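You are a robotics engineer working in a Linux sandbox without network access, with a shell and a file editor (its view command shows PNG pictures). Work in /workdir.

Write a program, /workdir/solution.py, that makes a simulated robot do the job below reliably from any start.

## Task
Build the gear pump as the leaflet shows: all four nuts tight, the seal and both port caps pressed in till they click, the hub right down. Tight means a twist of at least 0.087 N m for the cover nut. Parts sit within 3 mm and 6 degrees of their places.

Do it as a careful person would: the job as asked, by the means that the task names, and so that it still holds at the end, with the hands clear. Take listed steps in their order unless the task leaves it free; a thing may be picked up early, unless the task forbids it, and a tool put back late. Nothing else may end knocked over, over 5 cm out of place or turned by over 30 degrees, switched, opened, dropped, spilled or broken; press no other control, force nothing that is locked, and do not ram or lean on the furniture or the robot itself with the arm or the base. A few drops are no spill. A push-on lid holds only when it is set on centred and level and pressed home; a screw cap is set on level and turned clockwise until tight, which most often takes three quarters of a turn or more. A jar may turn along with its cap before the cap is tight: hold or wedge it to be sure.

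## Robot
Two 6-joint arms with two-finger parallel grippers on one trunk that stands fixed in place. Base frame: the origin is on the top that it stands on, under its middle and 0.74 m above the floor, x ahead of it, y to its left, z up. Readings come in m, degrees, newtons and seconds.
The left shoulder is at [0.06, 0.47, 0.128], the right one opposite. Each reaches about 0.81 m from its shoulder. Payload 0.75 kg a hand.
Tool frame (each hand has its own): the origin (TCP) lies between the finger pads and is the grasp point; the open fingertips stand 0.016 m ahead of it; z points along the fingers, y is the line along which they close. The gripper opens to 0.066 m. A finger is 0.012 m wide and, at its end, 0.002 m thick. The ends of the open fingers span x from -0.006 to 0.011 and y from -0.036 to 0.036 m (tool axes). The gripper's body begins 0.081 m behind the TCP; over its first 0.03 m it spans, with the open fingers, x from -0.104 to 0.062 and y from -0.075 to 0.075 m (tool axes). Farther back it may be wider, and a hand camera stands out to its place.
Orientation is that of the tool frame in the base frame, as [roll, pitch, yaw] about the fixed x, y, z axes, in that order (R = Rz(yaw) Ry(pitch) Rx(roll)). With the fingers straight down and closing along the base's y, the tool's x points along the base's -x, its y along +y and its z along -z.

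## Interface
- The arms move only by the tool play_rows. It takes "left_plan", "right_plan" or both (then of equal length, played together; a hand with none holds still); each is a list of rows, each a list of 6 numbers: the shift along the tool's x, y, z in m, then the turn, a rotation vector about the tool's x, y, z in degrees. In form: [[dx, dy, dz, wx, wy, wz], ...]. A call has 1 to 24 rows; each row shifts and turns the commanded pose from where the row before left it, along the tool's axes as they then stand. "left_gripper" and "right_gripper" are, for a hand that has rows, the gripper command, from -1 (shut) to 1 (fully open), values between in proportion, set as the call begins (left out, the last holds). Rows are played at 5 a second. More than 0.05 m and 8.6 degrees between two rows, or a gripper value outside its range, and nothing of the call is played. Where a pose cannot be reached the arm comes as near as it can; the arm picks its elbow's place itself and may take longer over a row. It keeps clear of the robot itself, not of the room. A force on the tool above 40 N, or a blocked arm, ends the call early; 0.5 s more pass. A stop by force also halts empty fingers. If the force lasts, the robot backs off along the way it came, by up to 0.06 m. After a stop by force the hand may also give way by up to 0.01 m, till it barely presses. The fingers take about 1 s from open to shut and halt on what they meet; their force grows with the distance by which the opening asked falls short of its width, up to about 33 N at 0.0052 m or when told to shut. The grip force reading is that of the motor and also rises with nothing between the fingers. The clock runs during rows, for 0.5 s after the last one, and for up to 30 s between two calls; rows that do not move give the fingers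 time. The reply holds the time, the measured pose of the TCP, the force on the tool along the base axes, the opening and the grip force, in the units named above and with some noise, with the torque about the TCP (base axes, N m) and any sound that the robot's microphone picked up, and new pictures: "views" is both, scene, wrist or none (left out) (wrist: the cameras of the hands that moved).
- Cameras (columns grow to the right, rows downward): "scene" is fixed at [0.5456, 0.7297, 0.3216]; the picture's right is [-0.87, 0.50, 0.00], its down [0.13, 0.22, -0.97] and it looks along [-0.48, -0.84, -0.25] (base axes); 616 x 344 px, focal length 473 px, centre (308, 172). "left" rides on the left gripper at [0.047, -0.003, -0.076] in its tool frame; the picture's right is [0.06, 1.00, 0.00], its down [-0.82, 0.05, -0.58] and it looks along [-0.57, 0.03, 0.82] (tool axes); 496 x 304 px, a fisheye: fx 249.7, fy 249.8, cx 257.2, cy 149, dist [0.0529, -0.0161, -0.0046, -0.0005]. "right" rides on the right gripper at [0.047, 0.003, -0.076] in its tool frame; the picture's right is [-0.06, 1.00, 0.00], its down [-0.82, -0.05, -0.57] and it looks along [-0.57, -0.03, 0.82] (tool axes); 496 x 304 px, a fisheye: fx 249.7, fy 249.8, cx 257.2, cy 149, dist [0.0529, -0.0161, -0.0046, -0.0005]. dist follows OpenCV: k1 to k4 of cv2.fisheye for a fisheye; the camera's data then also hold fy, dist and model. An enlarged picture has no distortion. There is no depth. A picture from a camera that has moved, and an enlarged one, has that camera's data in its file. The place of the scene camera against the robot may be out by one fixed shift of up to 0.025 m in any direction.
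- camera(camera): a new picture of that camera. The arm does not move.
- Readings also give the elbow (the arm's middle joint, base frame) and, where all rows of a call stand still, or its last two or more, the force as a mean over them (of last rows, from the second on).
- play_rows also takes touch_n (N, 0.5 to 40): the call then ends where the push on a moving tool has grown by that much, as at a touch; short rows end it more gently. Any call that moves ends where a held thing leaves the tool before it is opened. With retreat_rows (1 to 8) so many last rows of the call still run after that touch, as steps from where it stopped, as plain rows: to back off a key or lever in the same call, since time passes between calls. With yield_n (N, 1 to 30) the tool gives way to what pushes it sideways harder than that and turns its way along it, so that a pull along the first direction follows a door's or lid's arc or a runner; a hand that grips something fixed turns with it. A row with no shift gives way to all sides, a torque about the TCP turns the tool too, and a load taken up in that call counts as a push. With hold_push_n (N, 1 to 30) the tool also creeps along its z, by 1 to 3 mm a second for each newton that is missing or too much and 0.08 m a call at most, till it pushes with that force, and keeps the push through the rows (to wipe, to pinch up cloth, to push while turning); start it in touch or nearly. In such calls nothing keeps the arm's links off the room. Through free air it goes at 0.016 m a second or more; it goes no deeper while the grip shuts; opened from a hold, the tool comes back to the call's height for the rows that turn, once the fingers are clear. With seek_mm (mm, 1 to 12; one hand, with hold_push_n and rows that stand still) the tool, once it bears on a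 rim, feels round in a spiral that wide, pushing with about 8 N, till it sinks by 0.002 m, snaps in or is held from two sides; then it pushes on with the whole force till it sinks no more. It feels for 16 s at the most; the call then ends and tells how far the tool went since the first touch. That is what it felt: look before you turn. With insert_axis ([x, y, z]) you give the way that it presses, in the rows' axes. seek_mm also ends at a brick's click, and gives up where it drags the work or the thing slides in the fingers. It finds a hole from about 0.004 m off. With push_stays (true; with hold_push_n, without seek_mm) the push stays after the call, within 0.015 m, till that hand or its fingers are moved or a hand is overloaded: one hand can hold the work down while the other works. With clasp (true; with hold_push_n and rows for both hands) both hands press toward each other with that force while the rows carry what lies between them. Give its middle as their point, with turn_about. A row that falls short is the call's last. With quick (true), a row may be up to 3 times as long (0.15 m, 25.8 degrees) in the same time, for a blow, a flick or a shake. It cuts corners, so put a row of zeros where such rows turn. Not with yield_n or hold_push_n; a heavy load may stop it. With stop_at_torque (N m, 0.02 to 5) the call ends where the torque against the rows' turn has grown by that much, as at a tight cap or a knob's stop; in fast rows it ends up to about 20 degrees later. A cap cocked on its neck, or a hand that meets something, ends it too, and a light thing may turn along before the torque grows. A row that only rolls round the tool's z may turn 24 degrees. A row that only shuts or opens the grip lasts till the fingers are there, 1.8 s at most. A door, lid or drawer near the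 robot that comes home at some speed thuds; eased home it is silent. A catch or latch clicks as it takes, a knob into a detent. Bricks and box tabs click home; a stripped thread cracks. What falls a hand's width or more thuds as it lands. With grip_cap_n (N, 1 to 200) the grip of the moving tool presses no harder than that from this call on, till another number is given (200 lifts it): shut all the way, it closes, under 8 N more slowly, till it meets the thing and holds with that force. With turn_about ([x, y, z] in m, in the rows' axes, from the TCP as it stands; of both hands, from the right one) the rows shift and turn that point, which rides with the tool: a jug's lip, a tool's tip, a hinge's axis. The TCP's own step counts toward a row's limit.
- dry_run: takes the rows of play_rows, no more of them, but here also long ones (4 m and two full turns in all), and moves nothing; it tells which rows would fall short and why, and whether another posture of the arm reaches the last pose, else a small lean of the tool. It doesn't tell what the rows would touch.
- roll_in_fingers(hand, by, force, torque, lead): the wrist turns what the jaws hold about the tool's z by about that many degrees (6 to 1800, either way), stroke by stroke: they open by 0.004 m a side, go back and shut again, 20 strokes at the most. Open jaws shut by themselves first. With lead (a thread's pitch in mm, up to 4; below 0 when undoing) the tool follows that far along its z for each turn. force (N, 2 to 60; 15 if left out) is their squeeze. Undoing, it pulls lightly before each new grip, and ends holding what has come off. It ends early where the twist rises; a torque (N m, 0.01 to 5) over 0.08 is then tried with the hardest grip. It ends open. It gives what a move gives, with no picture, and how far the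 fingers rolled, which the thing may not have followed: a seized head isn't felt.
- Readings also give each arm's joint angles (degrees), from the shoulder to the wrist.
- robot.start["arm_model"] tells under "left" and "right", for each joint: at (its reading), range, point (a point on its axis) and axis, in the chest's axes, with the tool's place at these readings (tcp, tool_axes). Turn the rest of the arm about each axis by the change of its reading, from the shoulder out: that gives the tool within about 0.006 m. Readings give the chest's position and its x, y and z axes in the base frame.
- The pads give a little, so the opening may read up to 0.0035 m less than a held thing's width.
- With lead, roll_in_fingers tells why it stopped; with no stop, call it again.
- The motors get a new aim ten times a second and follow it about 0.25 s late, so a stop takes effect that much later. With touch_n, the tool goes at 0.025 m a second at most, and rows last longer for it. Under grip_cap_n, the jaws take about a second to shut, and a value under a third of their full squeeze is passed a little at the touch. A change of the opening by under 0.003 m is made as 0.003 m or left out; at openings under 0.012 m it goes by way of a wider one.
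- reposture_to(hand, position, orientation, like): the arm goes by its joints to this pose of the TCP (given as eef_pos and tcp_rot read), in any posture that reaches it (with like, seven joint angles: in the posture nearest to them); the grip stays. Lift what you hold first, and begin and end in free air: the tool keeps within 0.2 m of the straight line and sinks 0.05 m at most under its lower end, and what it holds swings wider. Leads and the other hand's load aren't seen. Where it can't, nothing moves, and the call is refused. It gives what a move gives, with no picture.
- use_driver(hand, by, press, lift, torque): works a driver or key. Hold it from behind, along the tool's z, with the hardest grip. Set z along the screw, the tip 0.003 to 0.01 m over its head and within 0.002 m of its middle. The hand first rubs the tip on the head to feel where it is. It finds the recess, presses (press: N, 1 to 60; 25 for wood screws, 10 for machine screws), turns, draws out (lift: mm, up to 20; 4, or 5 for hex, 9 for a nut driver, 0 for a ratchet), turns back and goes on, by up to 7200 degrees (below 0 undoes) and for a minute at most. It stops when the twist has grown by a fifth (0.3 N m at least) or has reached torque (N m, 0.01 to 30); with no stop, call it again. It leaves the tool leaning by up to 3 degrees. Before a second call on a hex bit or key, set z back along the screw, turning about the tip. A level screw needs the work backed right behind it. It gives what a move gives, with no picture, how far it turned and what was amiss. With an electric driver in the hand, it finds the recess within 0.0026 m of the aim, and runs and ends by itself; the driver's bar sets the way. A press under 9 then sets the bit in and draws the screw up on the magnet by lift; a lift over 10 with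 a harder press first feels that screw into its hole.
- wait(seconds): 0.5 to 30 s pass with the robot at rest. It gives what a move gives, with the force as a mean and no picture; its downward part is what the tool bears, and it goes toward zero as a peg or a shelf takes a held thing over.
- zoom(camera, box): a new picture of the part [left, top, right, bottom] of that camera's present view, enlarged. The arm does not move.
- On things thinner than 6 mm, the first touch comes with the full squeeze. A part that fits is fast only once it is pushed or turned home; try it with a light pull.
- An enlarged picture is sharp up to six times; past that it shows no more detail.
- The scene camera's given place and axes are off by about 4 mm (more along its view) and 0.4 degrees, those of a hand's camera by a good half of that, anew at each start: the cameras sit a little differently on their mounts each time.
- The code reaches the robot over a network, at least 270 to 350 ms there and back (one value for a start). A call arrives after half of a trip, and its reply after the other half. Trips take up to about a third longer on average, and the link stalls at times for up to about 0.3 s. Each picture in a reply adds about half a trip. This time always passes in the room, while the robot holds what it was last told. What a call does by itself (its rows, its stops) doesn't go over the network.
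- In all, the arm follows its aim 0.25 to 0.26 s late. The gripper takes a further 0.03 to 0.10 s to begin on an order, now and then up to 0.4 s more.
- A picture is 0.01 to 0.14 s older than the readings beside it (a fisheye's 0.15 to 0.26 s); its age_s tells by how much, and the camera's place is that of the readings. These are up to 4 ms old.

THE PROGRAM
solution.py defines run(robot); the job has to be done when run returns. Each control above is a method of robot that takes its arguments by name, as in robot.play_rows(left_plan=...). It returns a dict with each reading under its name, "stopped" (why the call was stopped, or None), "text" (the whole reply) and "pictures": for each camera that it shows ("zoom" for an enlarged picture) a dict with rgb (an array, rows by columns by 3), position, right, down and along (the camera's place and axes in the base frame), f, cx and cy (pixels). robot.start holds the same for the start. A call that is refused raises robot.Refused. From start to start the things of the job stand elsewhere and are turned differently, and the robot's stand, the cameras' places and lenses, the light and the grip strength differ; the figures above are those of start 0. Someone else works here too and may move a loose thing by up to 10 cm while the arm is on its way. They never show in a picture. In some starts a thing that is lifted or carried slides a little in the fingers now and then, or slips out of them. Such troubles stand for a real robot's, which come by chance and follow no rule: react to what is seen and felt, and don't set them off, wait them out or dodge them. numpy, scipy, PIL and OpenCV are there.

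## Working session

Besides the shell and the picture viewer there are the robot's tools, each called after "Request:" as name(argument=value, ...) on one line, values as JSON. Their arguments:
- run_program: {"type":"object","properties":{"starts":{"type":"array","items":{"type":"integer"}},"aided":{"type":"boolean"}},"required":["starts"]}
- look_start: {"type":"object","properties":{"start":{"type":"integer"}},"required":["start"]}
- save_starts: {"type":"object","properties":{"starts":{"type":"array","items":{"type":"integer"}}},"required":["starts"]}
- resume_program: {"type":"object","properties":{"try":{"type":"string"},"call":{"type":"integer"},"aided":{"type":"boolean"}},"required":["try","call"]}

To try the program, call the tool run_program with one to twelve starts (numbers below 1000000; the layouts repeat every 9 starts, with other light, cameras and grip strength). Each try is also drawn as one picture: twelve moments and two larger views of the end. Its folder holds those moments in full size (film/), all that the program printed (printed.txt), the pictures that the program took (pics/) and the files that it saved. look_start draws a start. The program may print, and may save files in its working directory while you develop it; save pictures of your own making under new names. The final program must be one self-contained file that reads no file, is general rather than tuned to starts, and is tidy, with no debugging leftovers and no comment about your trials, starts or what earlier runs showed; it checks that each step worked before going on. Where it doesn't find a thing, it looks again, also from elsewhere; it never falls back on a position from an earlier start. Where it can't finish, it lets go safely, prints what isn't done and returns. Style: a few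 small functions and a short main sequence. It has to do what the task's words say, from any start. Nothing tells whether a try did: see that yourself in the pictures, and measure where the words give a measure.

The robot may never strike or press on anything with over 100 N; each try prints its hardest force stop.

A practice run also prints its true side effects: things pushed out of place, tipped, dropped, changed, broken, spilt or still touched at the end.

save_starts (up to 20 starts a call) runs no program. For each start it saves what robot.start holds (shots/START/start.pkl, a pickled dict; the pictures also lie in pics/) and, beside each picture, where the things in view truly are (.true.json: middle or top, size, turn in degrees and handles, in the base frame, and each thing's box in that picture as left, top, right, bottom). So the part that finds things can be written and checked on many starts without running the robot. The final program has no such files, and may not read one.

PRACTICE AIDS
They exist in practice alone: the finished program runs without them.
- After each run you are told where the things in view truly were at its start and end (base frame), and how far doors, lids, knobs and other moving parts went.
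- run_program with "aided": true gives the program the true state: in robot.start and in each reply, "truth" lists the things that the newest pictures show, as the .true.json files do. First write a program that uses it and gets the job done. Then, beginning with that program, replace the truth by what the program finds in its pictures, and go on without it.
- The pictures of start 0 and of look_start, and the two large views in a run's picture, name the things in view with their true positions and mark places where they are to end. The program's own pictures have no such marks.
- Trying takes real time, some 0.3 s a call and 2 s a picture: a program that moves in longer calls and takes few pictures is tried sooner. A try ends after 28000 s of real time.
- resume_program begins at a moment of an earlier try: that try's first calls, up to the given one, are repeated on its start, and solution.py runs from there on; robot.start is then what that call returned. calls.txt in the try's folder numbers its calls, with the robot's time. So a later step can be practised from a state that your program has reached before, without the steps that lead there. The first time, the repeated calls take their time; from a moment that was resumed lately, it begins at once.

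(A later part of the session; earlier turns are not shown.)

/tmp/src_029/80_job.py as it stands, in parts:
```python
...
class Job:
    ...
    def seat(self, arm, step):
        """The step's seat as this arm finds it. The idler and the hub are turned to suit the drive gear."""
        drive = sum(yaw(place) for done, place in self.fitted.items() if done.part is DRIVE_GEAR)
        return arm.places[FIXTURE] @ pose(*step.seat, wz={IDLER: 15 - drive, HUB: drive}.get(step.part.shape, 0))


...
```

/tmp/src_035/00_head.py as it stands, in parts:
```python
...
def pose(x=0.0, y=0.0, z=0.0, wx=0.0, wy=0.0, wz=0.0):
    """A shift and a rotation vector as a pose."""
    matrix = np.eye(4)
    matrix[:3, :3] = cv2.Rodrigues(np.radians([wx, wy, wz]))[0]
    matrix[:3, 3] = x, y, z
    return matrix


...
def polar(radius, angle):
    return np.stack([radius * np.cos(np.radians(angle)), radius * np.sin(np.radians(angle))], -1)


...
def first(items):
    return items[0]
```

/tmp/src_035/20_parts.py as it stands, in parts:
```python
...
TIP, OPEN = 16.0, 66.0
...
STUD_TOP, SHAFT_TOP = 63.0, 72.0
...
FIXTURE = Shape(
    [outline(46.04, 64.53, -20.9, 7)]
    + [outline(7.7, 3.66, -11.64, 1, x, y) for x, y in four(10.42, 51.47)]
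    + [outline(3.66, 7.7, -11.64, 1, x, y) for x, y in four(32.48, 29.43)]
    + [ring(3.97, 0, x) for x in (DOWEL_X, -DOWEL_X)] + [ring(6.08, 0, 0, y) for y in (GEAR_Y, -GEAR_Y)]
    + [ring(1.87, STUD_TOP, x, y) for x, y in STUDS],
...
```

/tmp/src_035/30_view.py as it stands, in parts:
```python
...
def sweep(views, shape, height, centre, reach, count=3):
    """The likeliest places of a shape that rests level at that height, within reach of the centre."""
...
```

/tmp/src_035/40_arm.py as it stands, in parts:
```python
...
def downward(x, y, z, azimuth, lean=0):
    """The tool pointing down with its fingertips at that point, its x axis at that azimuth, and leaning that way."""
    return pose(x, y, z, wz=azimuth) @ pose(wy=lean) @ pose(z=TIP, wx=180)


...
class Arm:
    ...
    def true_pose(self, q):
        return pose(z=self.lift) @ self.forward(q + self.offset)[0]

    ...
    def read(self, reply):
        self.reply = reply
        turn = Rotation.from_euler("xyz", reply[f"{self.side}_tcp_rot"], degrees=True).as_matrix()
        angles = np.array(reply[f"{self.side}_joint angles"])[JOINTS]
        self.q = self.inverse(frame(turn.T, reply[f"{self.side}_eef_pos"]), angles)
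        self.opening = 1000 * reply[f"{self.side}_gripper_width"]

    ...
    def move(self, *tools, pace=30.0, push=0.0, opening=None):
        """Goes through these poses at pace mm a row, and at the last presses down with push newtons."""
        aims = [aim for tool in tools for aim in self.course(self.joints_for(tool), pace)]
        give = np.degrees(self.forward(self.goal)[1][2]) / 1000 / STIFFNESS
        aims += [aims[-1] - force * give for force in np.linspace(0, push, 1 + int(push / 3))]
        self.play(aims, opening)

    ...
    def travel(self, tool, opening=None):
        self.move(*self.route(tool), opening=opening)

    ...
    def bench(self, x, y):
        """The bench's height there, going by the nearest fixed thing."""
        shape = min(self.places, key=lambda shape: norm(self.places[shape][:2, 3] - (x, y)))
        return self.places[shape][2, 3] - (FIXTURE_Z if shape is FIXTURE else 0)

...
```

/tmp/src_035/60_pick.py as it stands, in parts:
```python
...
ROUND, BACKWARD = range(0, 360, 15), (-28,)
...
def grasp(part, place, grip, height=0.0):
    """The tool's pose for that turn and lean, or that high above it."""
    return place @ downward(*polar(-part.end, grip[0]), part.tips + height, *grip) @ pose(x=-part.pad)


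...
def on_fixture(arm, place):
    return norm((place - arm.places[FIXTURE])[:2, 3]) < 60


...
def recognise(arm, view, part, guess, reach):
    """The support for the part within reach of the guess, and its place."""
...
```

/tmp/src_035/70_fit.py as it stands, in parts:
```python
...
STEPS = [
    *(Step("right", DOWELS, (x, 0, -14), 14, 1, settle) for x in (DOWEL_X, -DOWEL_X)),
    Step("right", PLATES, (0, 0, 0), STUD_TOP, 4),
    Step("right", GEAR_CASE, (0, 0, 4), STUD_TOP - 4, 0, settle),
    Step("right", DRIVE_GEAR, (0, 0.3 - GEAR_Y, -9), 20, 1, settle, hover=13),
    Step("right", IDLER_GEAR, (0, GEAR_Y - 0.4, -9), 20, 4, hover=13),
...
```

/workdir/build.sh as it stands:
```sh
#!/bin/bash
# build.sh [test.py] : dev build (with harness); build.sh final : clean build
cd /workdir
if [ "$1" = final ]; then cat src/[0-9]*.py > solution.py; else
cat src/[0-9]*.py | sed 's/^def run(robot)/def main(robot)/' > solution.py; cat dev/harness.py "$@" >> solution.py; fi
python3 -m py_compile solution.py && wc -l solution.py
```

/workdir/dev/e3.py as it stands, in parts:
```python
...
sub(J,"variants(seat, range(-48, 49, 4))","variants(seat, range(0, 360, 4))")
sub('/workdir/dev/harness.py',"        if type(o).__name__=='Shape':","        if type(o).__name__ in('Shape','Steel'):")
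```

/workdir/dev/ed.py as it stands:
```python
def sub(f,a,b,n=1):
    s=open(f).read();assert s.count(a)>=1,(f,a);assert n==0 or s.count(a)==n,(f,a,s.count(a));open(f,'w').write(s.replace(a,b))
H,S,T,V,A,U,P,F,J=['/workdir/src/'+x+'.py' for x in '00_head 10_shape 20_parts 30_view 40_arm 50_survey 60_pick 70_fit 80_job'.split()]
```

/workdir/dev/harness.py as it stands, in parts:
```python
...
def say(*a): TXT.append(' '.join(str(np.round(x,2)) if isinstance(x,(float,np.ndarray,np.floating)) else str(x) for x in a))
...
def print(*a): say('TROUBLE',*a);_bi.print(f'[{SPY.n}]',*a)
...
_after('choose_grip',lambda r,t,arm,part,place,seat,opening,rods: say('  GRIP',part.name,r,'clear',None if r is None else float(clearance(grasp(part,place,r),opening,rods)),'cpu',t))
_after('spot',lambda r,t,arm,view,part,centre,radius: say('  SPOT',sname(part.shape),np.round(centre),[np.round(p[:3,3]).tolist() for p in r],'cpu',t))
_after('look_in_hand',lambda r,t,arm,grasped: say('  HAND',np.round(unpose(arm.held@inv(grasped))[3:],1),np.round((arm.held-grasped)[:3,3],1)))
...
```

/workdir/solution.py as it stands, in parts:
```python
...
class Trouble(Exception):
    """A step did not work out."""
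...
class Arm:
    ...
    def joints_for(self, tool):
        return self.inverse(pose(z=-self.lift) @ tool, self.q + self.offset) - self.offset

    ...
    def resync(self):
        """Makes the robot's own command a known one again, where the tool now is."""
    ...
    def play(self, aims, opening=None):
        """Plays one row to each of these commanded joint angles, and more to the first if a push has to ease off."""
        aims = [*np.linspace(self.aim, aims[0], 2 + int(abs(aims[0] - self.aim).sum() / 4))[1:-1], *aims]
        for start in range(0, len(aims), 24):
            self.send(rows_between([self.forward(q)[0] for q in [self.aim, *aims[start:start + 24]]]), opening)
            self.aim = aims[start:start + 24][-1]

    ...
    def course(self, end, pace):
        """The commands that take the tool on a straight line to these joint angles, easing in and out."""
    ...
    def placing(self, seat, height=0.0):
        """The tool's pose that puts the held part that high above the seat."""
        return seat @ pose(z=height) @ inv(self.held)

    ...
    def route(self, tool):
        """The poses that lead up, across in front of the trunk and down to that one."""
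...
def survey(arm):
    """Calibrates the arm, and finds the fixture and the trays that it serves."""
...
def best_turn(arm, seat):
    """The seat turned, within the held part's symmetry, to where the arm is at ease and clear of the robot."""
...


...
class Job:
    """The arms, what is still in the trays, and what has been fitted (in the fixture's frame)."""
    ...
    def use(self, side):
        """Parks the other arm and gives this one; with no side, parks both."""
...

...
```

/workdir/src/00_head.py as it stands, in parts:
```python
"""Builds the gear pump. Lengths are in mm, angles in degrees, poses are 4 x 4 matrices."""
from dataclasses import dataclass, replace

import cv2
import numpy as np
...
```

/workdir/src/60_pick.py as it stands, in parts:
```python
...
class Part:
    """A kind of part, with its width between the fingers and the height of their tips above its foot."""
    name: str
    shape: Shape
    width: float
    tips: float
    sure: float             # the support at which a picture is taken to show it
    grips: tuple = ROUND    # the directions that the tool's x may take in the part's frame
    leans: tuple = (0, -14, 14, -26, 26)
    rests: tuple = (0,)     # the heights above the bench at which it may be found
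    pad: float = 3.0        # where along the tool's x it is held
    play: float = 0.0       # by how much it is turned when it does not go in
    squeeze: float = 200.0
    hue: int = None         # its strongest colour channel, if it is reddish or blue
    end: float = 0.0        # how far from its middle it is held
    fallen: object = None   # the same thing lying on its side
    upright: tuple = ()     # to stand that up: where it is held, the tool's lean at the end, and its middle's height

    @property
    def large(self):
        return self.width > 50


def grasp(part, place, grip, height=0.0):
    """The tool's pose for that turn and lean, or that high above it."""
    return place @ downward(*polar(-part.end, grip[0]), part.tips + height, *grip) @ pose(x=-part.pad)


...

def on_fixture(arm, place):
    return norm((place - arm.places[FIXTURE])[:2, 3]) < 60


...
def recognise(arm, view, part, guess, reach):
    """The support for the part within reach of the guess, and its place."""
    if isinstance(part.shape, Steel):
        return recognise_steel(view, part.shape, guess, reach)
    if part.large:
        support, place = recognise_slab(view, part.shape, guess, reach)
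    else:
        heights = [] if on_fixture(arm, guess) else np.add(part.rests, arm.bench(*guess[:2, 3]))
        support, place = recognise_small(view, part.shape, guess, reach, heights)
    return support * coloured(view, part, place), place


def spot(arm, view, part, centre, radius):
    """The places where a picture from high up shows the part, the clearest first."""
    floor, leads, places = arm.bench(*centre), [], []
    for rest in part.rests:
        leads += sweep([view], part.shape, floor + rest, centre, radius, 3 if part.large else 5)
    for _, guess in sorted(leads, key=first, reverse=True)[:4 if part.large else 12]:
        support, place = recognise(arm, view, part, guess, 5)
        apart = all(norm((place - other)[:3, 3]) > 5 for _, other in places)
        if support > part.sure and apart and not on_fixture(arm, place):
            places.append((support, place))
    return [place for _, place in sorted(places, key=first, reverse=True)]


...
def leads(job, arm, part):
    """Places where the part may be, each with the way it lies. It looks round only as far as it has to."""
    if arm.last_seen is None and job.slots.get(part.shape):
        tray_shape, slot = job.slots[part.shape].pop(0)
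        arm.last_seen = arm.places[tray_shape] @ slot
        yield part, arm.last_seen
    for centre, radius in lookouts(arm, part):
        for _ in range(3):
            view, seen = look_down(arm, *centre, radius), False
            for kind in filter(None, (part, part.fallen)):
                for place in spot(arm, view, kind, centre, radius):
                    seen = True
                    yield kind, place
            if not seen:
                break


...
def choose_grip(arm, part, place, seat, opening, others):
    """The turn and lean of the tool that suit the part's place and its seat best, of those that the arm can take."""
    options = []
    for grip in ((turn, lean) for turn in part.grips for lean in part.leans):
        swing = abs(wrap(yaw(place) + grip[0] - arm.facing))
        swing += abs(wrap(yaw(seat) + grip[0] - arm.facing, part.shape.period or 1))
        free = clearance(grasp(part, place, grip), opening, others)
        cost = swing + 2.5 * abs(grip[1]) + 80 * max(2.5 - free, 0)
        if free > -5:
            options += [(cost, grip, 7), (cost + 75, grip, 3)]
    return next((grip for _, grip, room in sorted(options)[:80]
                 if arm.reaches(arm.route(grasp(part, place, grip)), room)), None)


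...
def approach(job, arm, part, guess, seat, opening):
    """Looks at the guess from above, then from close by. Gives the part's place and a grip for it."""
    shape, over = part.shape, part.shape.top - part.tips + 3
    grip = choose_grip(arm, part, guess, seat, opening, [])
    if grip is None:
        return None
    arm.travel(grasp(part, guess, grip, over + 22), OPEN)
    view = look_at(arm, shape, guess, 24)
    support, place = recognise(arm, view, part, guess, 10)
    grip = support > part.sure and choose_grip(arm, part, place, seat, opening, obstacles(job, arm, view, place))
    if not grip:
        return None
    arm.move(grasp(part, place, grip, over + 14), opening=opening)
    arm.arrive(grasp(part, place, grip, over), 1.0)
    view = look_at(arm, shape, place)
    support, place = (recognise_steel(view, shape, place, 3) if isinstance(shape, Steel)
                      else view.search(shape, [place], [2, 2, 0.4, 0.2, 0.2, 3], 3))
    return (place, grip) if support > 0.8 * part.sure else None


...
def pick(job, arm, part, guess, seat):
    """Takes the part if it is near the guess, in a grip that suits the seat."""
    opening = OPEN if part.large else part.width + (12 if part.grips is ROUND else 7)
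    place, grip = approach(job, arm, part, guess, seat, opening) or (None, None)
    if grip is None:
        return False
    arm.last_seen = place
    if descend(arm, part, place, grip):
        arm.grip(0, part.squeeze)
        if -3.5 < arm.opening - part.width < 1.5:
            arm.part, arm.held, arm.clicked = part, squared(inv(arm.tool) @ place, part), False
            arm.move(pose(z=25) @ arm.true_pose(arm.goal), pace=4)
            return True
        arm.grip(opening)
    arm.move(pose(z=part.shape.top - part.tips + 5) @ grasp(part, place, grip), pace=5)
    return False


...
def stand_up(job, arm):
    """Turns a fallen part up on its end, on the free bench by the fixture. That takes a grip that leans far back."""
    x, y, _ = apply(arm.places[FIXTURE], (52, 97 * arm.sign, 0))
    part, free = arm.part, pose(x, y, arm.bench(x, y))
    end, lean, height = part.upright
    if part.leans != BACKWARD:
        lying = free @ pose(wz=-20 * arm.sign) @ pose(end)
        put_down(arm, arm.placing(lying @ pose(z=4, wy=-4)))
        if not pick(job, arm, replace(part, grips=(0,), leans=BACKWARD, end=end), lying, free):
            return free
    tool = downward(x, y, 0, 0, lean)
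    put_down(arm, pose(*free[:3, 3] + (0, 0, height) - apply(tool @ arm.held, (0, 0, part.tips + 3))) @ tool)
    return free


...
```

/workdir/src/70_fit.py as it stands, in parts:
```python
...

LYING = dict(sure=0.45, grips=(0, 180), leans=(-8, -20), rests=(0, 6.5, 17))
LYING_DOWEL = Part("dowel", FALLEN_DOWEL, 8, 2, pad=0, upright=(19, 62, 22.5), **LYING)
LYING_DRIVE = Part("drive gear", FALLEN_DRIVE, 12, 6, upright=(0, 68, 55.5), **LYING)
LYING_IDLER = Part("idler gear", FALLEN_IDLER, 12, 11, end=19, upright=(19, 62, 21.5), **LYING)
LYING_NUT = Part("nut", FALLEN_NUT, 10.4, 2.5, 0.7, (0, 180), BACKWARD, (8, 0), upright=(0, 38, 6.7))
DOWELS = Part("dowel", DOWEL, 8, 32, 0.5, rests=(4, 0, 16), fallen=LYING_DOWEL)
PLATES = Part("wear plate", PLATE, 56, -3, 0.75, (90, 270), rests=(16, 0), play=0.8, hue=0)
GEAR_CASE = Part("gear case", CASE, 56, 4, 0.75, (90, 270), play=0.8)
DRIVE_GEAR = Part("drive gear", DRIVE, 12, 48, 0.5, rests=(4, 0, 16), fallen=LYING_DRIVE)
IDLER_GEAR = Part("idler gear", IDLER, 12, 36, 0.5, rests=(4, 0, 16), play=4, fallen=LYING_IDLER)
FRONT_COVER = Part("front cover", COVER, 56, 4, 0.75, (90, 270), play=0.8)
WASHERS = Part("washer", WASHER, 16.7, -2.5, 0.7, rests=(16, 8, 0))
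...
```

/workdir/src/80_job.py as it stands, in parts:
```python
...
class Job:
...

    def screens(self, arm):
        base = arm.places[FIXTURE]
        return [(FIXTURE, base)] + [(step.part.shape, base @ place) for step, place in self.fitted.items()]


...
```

View /tmp/a.png

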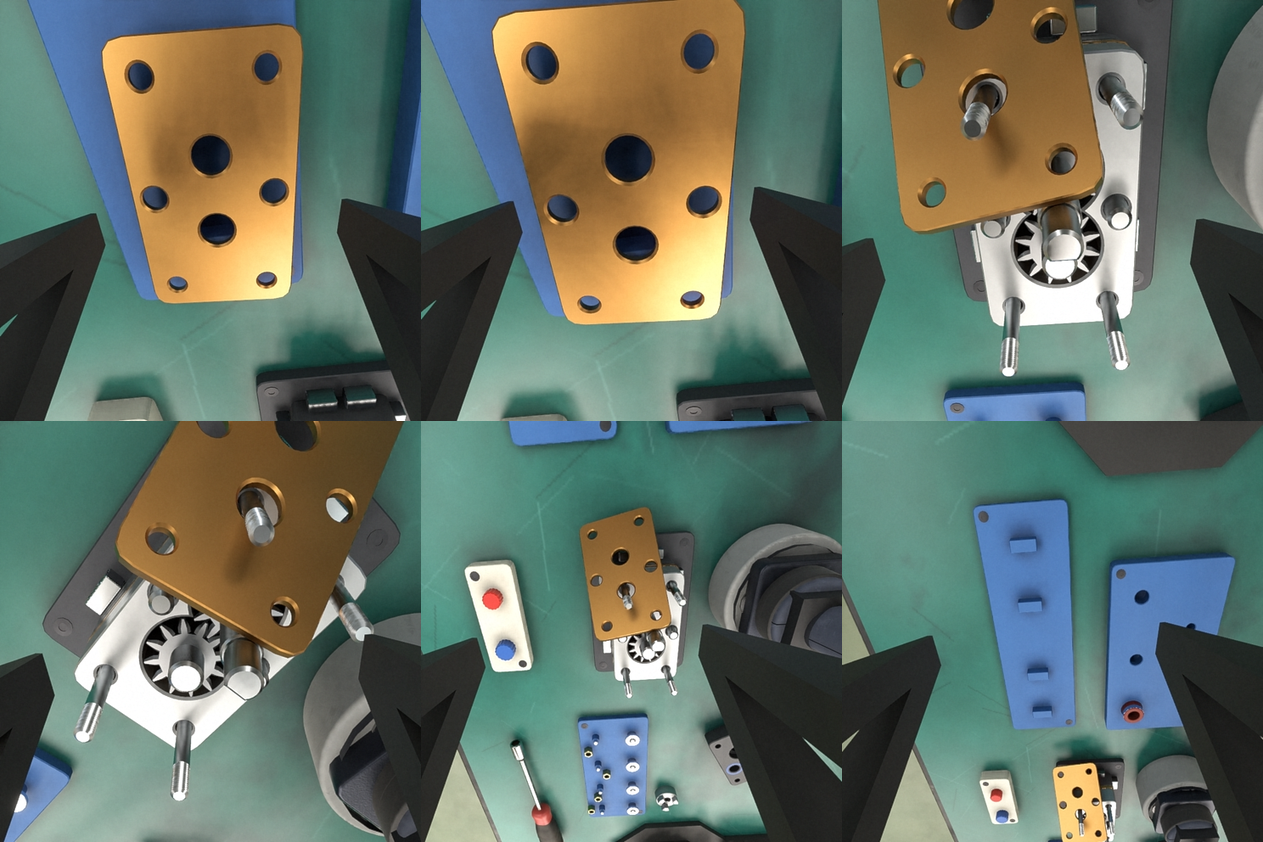

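```bash
cd /workdir; for f in $(grep -l "slipped out" runs/02[5-9]*/trace.txt runs/030*/trace.txt runs/034*/trace.txt 2>/dev/null); do grep -q "DROP at" $f && continue; echo "== $f"; awk '/PICK .* True/{p=prev; pl=$0} /slipped out/{print "  picked:", substr(p,1,60); print "  " substr($0,1,90); want=1} want && /PICK .* True/{print "  found:", substr(p,1,60); want=0} / mv /{prev=$0}' $f; done; python3 - <<'E'
import glob
for r in '504','508':
    L=open(f'/workdir/runs/035_start{r}/calls.txt').read().split('\n')
    print(r,[l for l in L if 'reposture' in l])
E
```

```text
== runs/025_start3/trace.txt
  picked:   86 t204.9 r mv [  12.9 -173.3   58. ] err [-1.3 -1.8 -1.7]
  TROUBLE the right arm had to stop: the wear plate slipped out; trying again
  found:   134 t308.8 r mv [ 160.5 -298.6   38.4] err [-1.  -2.2 -3.6
== runs/026_start109/trace.txt
  picked:   225 t540.7 r mv [ 176.6 -169.9   38.3] err [-1.  -0.2 -2.5
  TROUBLE the right arm had to stop: the wear plate slipped out; trying again
  found:   247 t585.8 r mv [ 182.8 -172.8   38.2] err [-0.8  0.3 -2.5
== runs/028_start203/trace.txt
  picked:   120 t281.6 r mv [ 167.7 -295.4   37.6] err [-1.1 -1.9 -1.8
  TROUBLE the right arm had to stop: the gear case slipped out; trying again
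  found:   176 t415.5 r mv [ 269.2 -193.6   28.6] err [-1.2 -0.3 -1.8
== runs/028_start208/trace.txt
  picked:   280 t684.0 l mv [-42.3 236.6  29.6] err [ 0.6  2.3 -3.6] [
  TROUBLE the left arm had to stop: the front cover slipped out; trying again
  found:   303 t732.2 l mv [-35.6 237.8  29.5] err [-0.1  1.4 -3.7] [
== runs/029_start301/trace.txt
  picked:   171 t405.8 r mv [  70.5 -276.    71.8] err [-1.  -2.2 -1.6
  TROUBLE the right arm had to stop: the idler gear slipped out; trying again
  found:   219 t509.7 r mv [  72.4 -212.2   63.3] err [-0.6 -1.9 -2.3
== runs/029_start302/trace.txt
  picked:   350 t832.5 l mv [118.  258.3  39.9] err [-1.   2.3 -1.7] [
  TROUBLE the left arm had to stop: the washer slipped out; trying again
  found:   464 t911.1 l mv [39.5 62.1 27.6] err [-2.6  1.4 -0.4] [ 0.
== runs/029_start304/trace.txt
  picked:   84 t204.9 r mv [  18.  -175.7   58.9] err [-0.1 -1.9 -1.8]
  TROUBLE the right arm had to stop: the wear plate slipped out; trying again
  found:   133 t314.4 r mv [ 167.1 -168.1   39. ] err [-1.8 -2.6 -3.3
== runs/029_start306/trace.txt
  picked:   211 t504.8 r mv [  61.9 -202.5   64.4] err [-0.5 -2.1 -2.4
  TROUBLE the right arm had to stop: the idler gear slipped out; trying again
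== runs/034_start404/trace.txt
  picked:   378 t877.7 l mv [119.4 305.1  39.9] err [-0.8  1.2 -1.4] [
  TROUBLE the left arm had to stop: the washer slipped out; trying again
  found:   407 t933.0 l mv [226.4 331.8  26.7] err [-2.   0.2 -2.5] [
== runs/034_start408/trace.txt
  picked:   60 t143.9 r mv [  11.7 -237.7   61.6] err [-0.2 -0.8 -0.9]
  TROUBLE the right arm had to stop: the dowel slipped out; trying again
  found:   81 t183.9 r mv [  12.3 -173.8   61.6] err [-0.9 -1.8 -2.2]
== runs/034_start409/trace.txt
  picked:   183 t413.9 r mv [  70.3 -275.7   75.5] err [-0.9 -2.2 -2.7
  TROUBLE the right arm had to stop: the idler gear slipped out; trying again
  found:   399 t905.2 r mv [  72.  -211.    63.7] err [-0.7 -2.2 -3. 
504 ['1 1.0 s reposture_to', '22 57.5 s reposture_to', '369 868.0 s reposture_to']
508 ['1 0.9 s reposture_to', '22 56.5 s reposture_to', '309 725.8 s reposture_to', '366 831.6 s reposture_to']
```

```bash
cd /workdir/dev; python3 - <<'E'
from ed import *
sub(P,'''    end: float = 0.0        # how far from its middle it is held
''','''    ends: tuple = (0,)      # how far from its middle it may be held
''')
sub(P,'''    """The tool's pose for that turn and lean, or that high above it."""
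    return place @ downward(*polar(-part.end, grip[0]), part.tips + height, *grip) @ pose(x=-part.pad)
''','''    """The tool's pose in that grip, or that high above it."""
    turn, lean, end = grip
    return place @ downward(*polar(-end, turn), part.tips + height, turn, lean) @ pose(x=-part.pad)
''')
sub(P,'''def on_fixture(arm, place):
    return norm((place - arm.places[FIXTURE])[:2, 3]) < 60
''','''def by_fixture(arm, place):
    return norm((place - arm.places[FIXTURE])[:2, 3]) < 100


def headroom(arm, place):
    """How far what is at that place has to rise to get over the studs and the shaft, if it is near them."""
    return by_fixture(arm, place) * ((arm.places[FIXTURE] - place)[2, 3] + SHAFT_TOP + 3)
''')
sub(P,'''        heights = [] if on_fixture(arm, guess) else np.add(part.rests, arm.bench(*guess[:2, 3]))
''','''        floor = arm.bench(*guess[:2, 3])
        heights = np.add(part.rests, floor) if guess[2, 3] < floor + 20 else []
''')
sub(P,'''def spot(arm, view, part, centre, radius):
    """The places where a picture from high up shows the part, the clearest first."""
    floor, leads, places = arm.bench(*centre), [], []
    for rest in part.rests:
        leads += sweep([view], part.shape, floor + rest, centre, radius, 3 if part.large else 5)
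    for _, guess in sorted(leads, key=first, reverse=True)[:4 if part.large else 12]:
        support, place = recognise(arm, view, part, guess, 5)
        apart = all(norm((place - other)[:3, 3]) > 5 for _, other in places)
        if support > part.sure and apart and not on_fixture(arm, place):
''','''def built_in(job, arm, part, place):
    """Whether that place lies inside the pump as far as it is built, or on a seat for such a part."""
    x, y, z = (inv(arm.places[FIXTURE]) @ place)[:3, 3]
    seats = [step.seat for step in STEPS if step.part.large == part.large]
    return abs(x) < 28 and abs(y) < 47 and z < job.top() - 3 or any(np.hypot(x - a, y - b) < 6 for a, b, _ in seats)


def spot(job, arm, view, part, centre, radius):
    """The places where a picture from high up shows the part lying loose, the clearest first."""
    areas, places = [(arm.bench(*centre) + rest, centre, radius) for rest in part.rests], []
    if arm.last_seen is not None and by_fixture(arm, arm.last_seen):
        areas.append((arm.places[FIXTURE][2, 3] + job.top(), arm.places[FIXTURE][:2, 3], 60))
    leads = [lead for area in areas for lead in sweep([view], part.shape, *area, 3 if part.large else 5)]
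    for _, guess in sorted(leads, key=first, reverse=True)[:4 if part.large else 12]:
        support, place = recognise(arm, view, part, guess, 5)
        apart = all(norm((place - other)[:3, 3]) > 5 for _, other in places)
        if support > part.sure and apart and not built_in(job, arm, part, place):
''')
sub(P,"for place in spot(arm, view,","for place in spot(job, arm, view,")
sub(P,'''    """The turn and lean of the tool that suit the part's place and its seat best, of those that the arm can take."""
    options = []
    for grip in ((turn, lean) for turn in part.grips for lean in part.leans):
''','''    """The grip that suits the part's place and its seat best, of those that the arm can take."""
    options = []
    for grip in product(part.grips, part.leans, part.ends):
''')
sub(P,"cost = swing + 2.5 * abs(grip[1]) + 80 * max(2.5 - free, 0)","cost = swing + 2.5 * abs(grip[1]) + 8 * abs(grip[2]) + 80 * max(2.5 - free, 0)")
sub(P,'''    arm.travel(grasp(part, guess, grip, over + 22), OPEN)
''','''    above = max(over + 14, headroom(arm, guess) - part.tips)
    arm.travel(grasp(part, guess, grip, above + 8), OPEN)
''')
sub(P,"arm.move(grasp(part, place, grip, over + 14), opening=opening)","arm.move(grasp(part, place, grip, above), opening=opening)")
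sub(P,"arm.move(pose(z=25) @ arm.true_pose(arm.goal), pace=4)","arm.move(pose(z=max(25, headroom(arm, place))) @ arm.true_pose(arm.goal), pace=4)")
sub(P,"leans=BACKWARD, end=end)","leans=BACKWARD, ends=(end,))")
sub(F,"12, 11, end=19,","12, 11, ends=(19,),")
sub(F,'''LYING = dict(''','''LAYER = dict(sure=0.75, grips=(90, 270), ends=(0, 22, -22), play=0.8)
LYING = dict(''')
sub(F,'PLATE, 56, -3, 0.75, (90, 270), rests=(16, 0), play=0.8, hue=0)','PLATE, 56, -3, rests=(16, 0), hue=0, **LAYER)')
sub(F,'CASE, 56, 4, 0.75, (90, 270), play=0.8)','CASE, 56, 4, **LAYER)')
sub(F,'COVER, 56, 4, 0.75, (90, 270), play=0.8)','COVER, 56, 4, **LAYER)')
sub(J,'''    def screens(self, arm):''','''    def top(self):
        """The height of the uppermost layer."""
        return max((step.seat[2] + step.part.shape.top for step in self.fitted if step.part.large), default=0)

    def screens(self, arm):''')
sub(H,"from dataclasses import dataclass, replace\n","from dataclasses import dataclass, replace\nfrom itertools import product\n")
sub('harness.py',"lambda r,t,arm,view,part,centre,radius","lambda r,t,job,arm,view,part,centre,radius")
E
grep -n "on_fixture\|\.end\b" ../src/*.py; cat sum.py; cat j.py
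```

```text
import sys,glob,re
def c(s): return re.sub(r'\[ ','[',re.sub(r' +',' ',s)).replace('-0. ','0 ').replace('. ',' ').replace('.]',']').replace(' ]',']')
for run in sys.argv[1:]:
  for d in sorted(glob.glob(f'/workdir/runs/{run}*')):
    T=open(d+'/trace.txt').read();out=[];nuts=[];zs=[]
    for blk in T.split('\nSTEP ')[1:]:
        L=blk.split('\n');k=L[0].split()[0];o=[]
        for i,l in enumerate(L):
            if 'PICK' in l and 'False' in l: o.append('nopick')
            if 'LOWER False' in l: o.append('hop'+l.split()[-1])
            m=re.search(r'GRIP .*\((\d+), (-?\d+)\) clear (\S+)',l)
            if m and (float(m[3])<1.5 or m[2]!='0') and 'lean'+m[2]+'/'+m[3] not in o: o.append('lean'+m[2]+'/'+m[3])
            if 'GRIP' in l and 'None' in l: o.append('nogrip')
            m=re.search(r'HAND \[(.*)\] \[(.*)\]',l)
            if m and max(abs(float(x)) for x in m[2].split())>1.5: o.append('slid'+c('['+m[2]+']'))
            if l.startswith('TROUBLE'): o.append('T:'+l[8:75])
            if l.startswith('CHECK'):
                s=re.findall(r'sup ([-\d.]+)',L[i-1]);m=re.search(r'\[(.*)\]',l)
                zs.append(f"{s[0] if s else ''}@{m[1].split()[2] if m else None}")
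            if 'roll -3 ' in l: p=[x for x in L[:i] if ' roll ' in x][-1];nuts.append('/'.join(re.search(r'turned (\d+) T (\S+)',p).groups()))
        if sum('SPOT' in l for l in L)>4: o.append(f"spots{sum('SPOT' in l for l in L)}")
        if o: out.append(k+':'+' '.join(o))
    print('==',d.split('/')[-1],'; '.join(out)[:900]);print('   nuts',*nuts)
    if '-v' in sys.argv: print('   chk',' '.join(zs).replace('0.','.'))
_i0=install
def install(job,step):
    snap(job);say('STEP',STEPS.index(step),step.part.name,'t',SPY.clock);_i0(job,step)
_m0=main
def main(robot):
    job=restore()
    if job is None: return _m0(robot)
    for a in job.arms.values(): a.read(robot.start)
    try:
        for step in STEPS:
            if step not in job.fitted: install(job,step)
    except (Trouble,robot.Refused) as t: print('Stopped',t)
    withdraw(job)
```

```bash
cd /workdir; cat > dev/k3.py <<'E'
_in0=insert;DROPS=None
def insert(arm,step,seat):
    i=STEPS.index(step)
    if i in DROPS:
        DROPS.remove(i)
        tool=arm.route(arm.placing(best_turn(arm,seat),80))
        aims=[a for t in tool for a in arm.course(arm.joints_for(t),30)]
        d=RNG.uniform(*DIST);far=[norm((arm.true_pose(a)@arm.held-seat)[:2,3]) for a in aims]
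        k=next((k for k,f in enumerate(far) if f<d),len(aims)-1)
        arm.play(aims[:k+1]);say('DROP at',np.round((arm.tool@arm.held-arm.places[FIXTURE])[:3,3]));at=arm.tool@arm.held
        arm.play([aims[k]]*2,min(66,arm.part.width+20))
        arm.last_seen,arm.part=at,None;arm.resync()
        T=arm.robot.camera(camera='scene').get('truth',[])+arm.robot.camera(camera=arm.side).get('truth',[])
        say('TRUE',sorted({(x['name'],tuple(np.round(np.array(x['centre'])*1000-(115,15,0)).tolist()),x.get('tilt')) for x in T if 'centre' in x and step.part.name.split()[-1] in x['name']}))
        raise Trouble('dropped')
    _in0(arm,step,seat)
def main(robot):
    global DROPS,RNG
    RNG=np.random.default_rng(int(robot.start['pictures']['scene']['rgb'].sum()))
    DROPS=plan(RNG);last=max(DROPS);say('PLAN',DROPS)
    job=Job(robot)
    for side in (('left','right') if last>6 else ('right',)): survey(job.use(side))
    for i in ORDER:
        try: install(job,STEPS[i])
        except Trouble as t:
            print('FAILED',t);return
        if i==last: break
    _bi.print('RECOVERED')
_p0=pick
class Enough(Exception): pass
def pick(*a):
    if SPY.n>CAP: raise Enough()
    return _p0(*a)
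_i1=install
def install(job,step):
    global CAP
    CAP=SPY.n+170;_i1(job,step)
E
cat > dev/k3a.py <<'E'
ORDER=2,3,4,6,7;DIST=25,95
def plan(r): return [int(r.choice([2,3,6,6,7]))]
E
./build.sh dev/j.py dev/k3.py dev/k3a.py
```

```text
1514 solution.py
```

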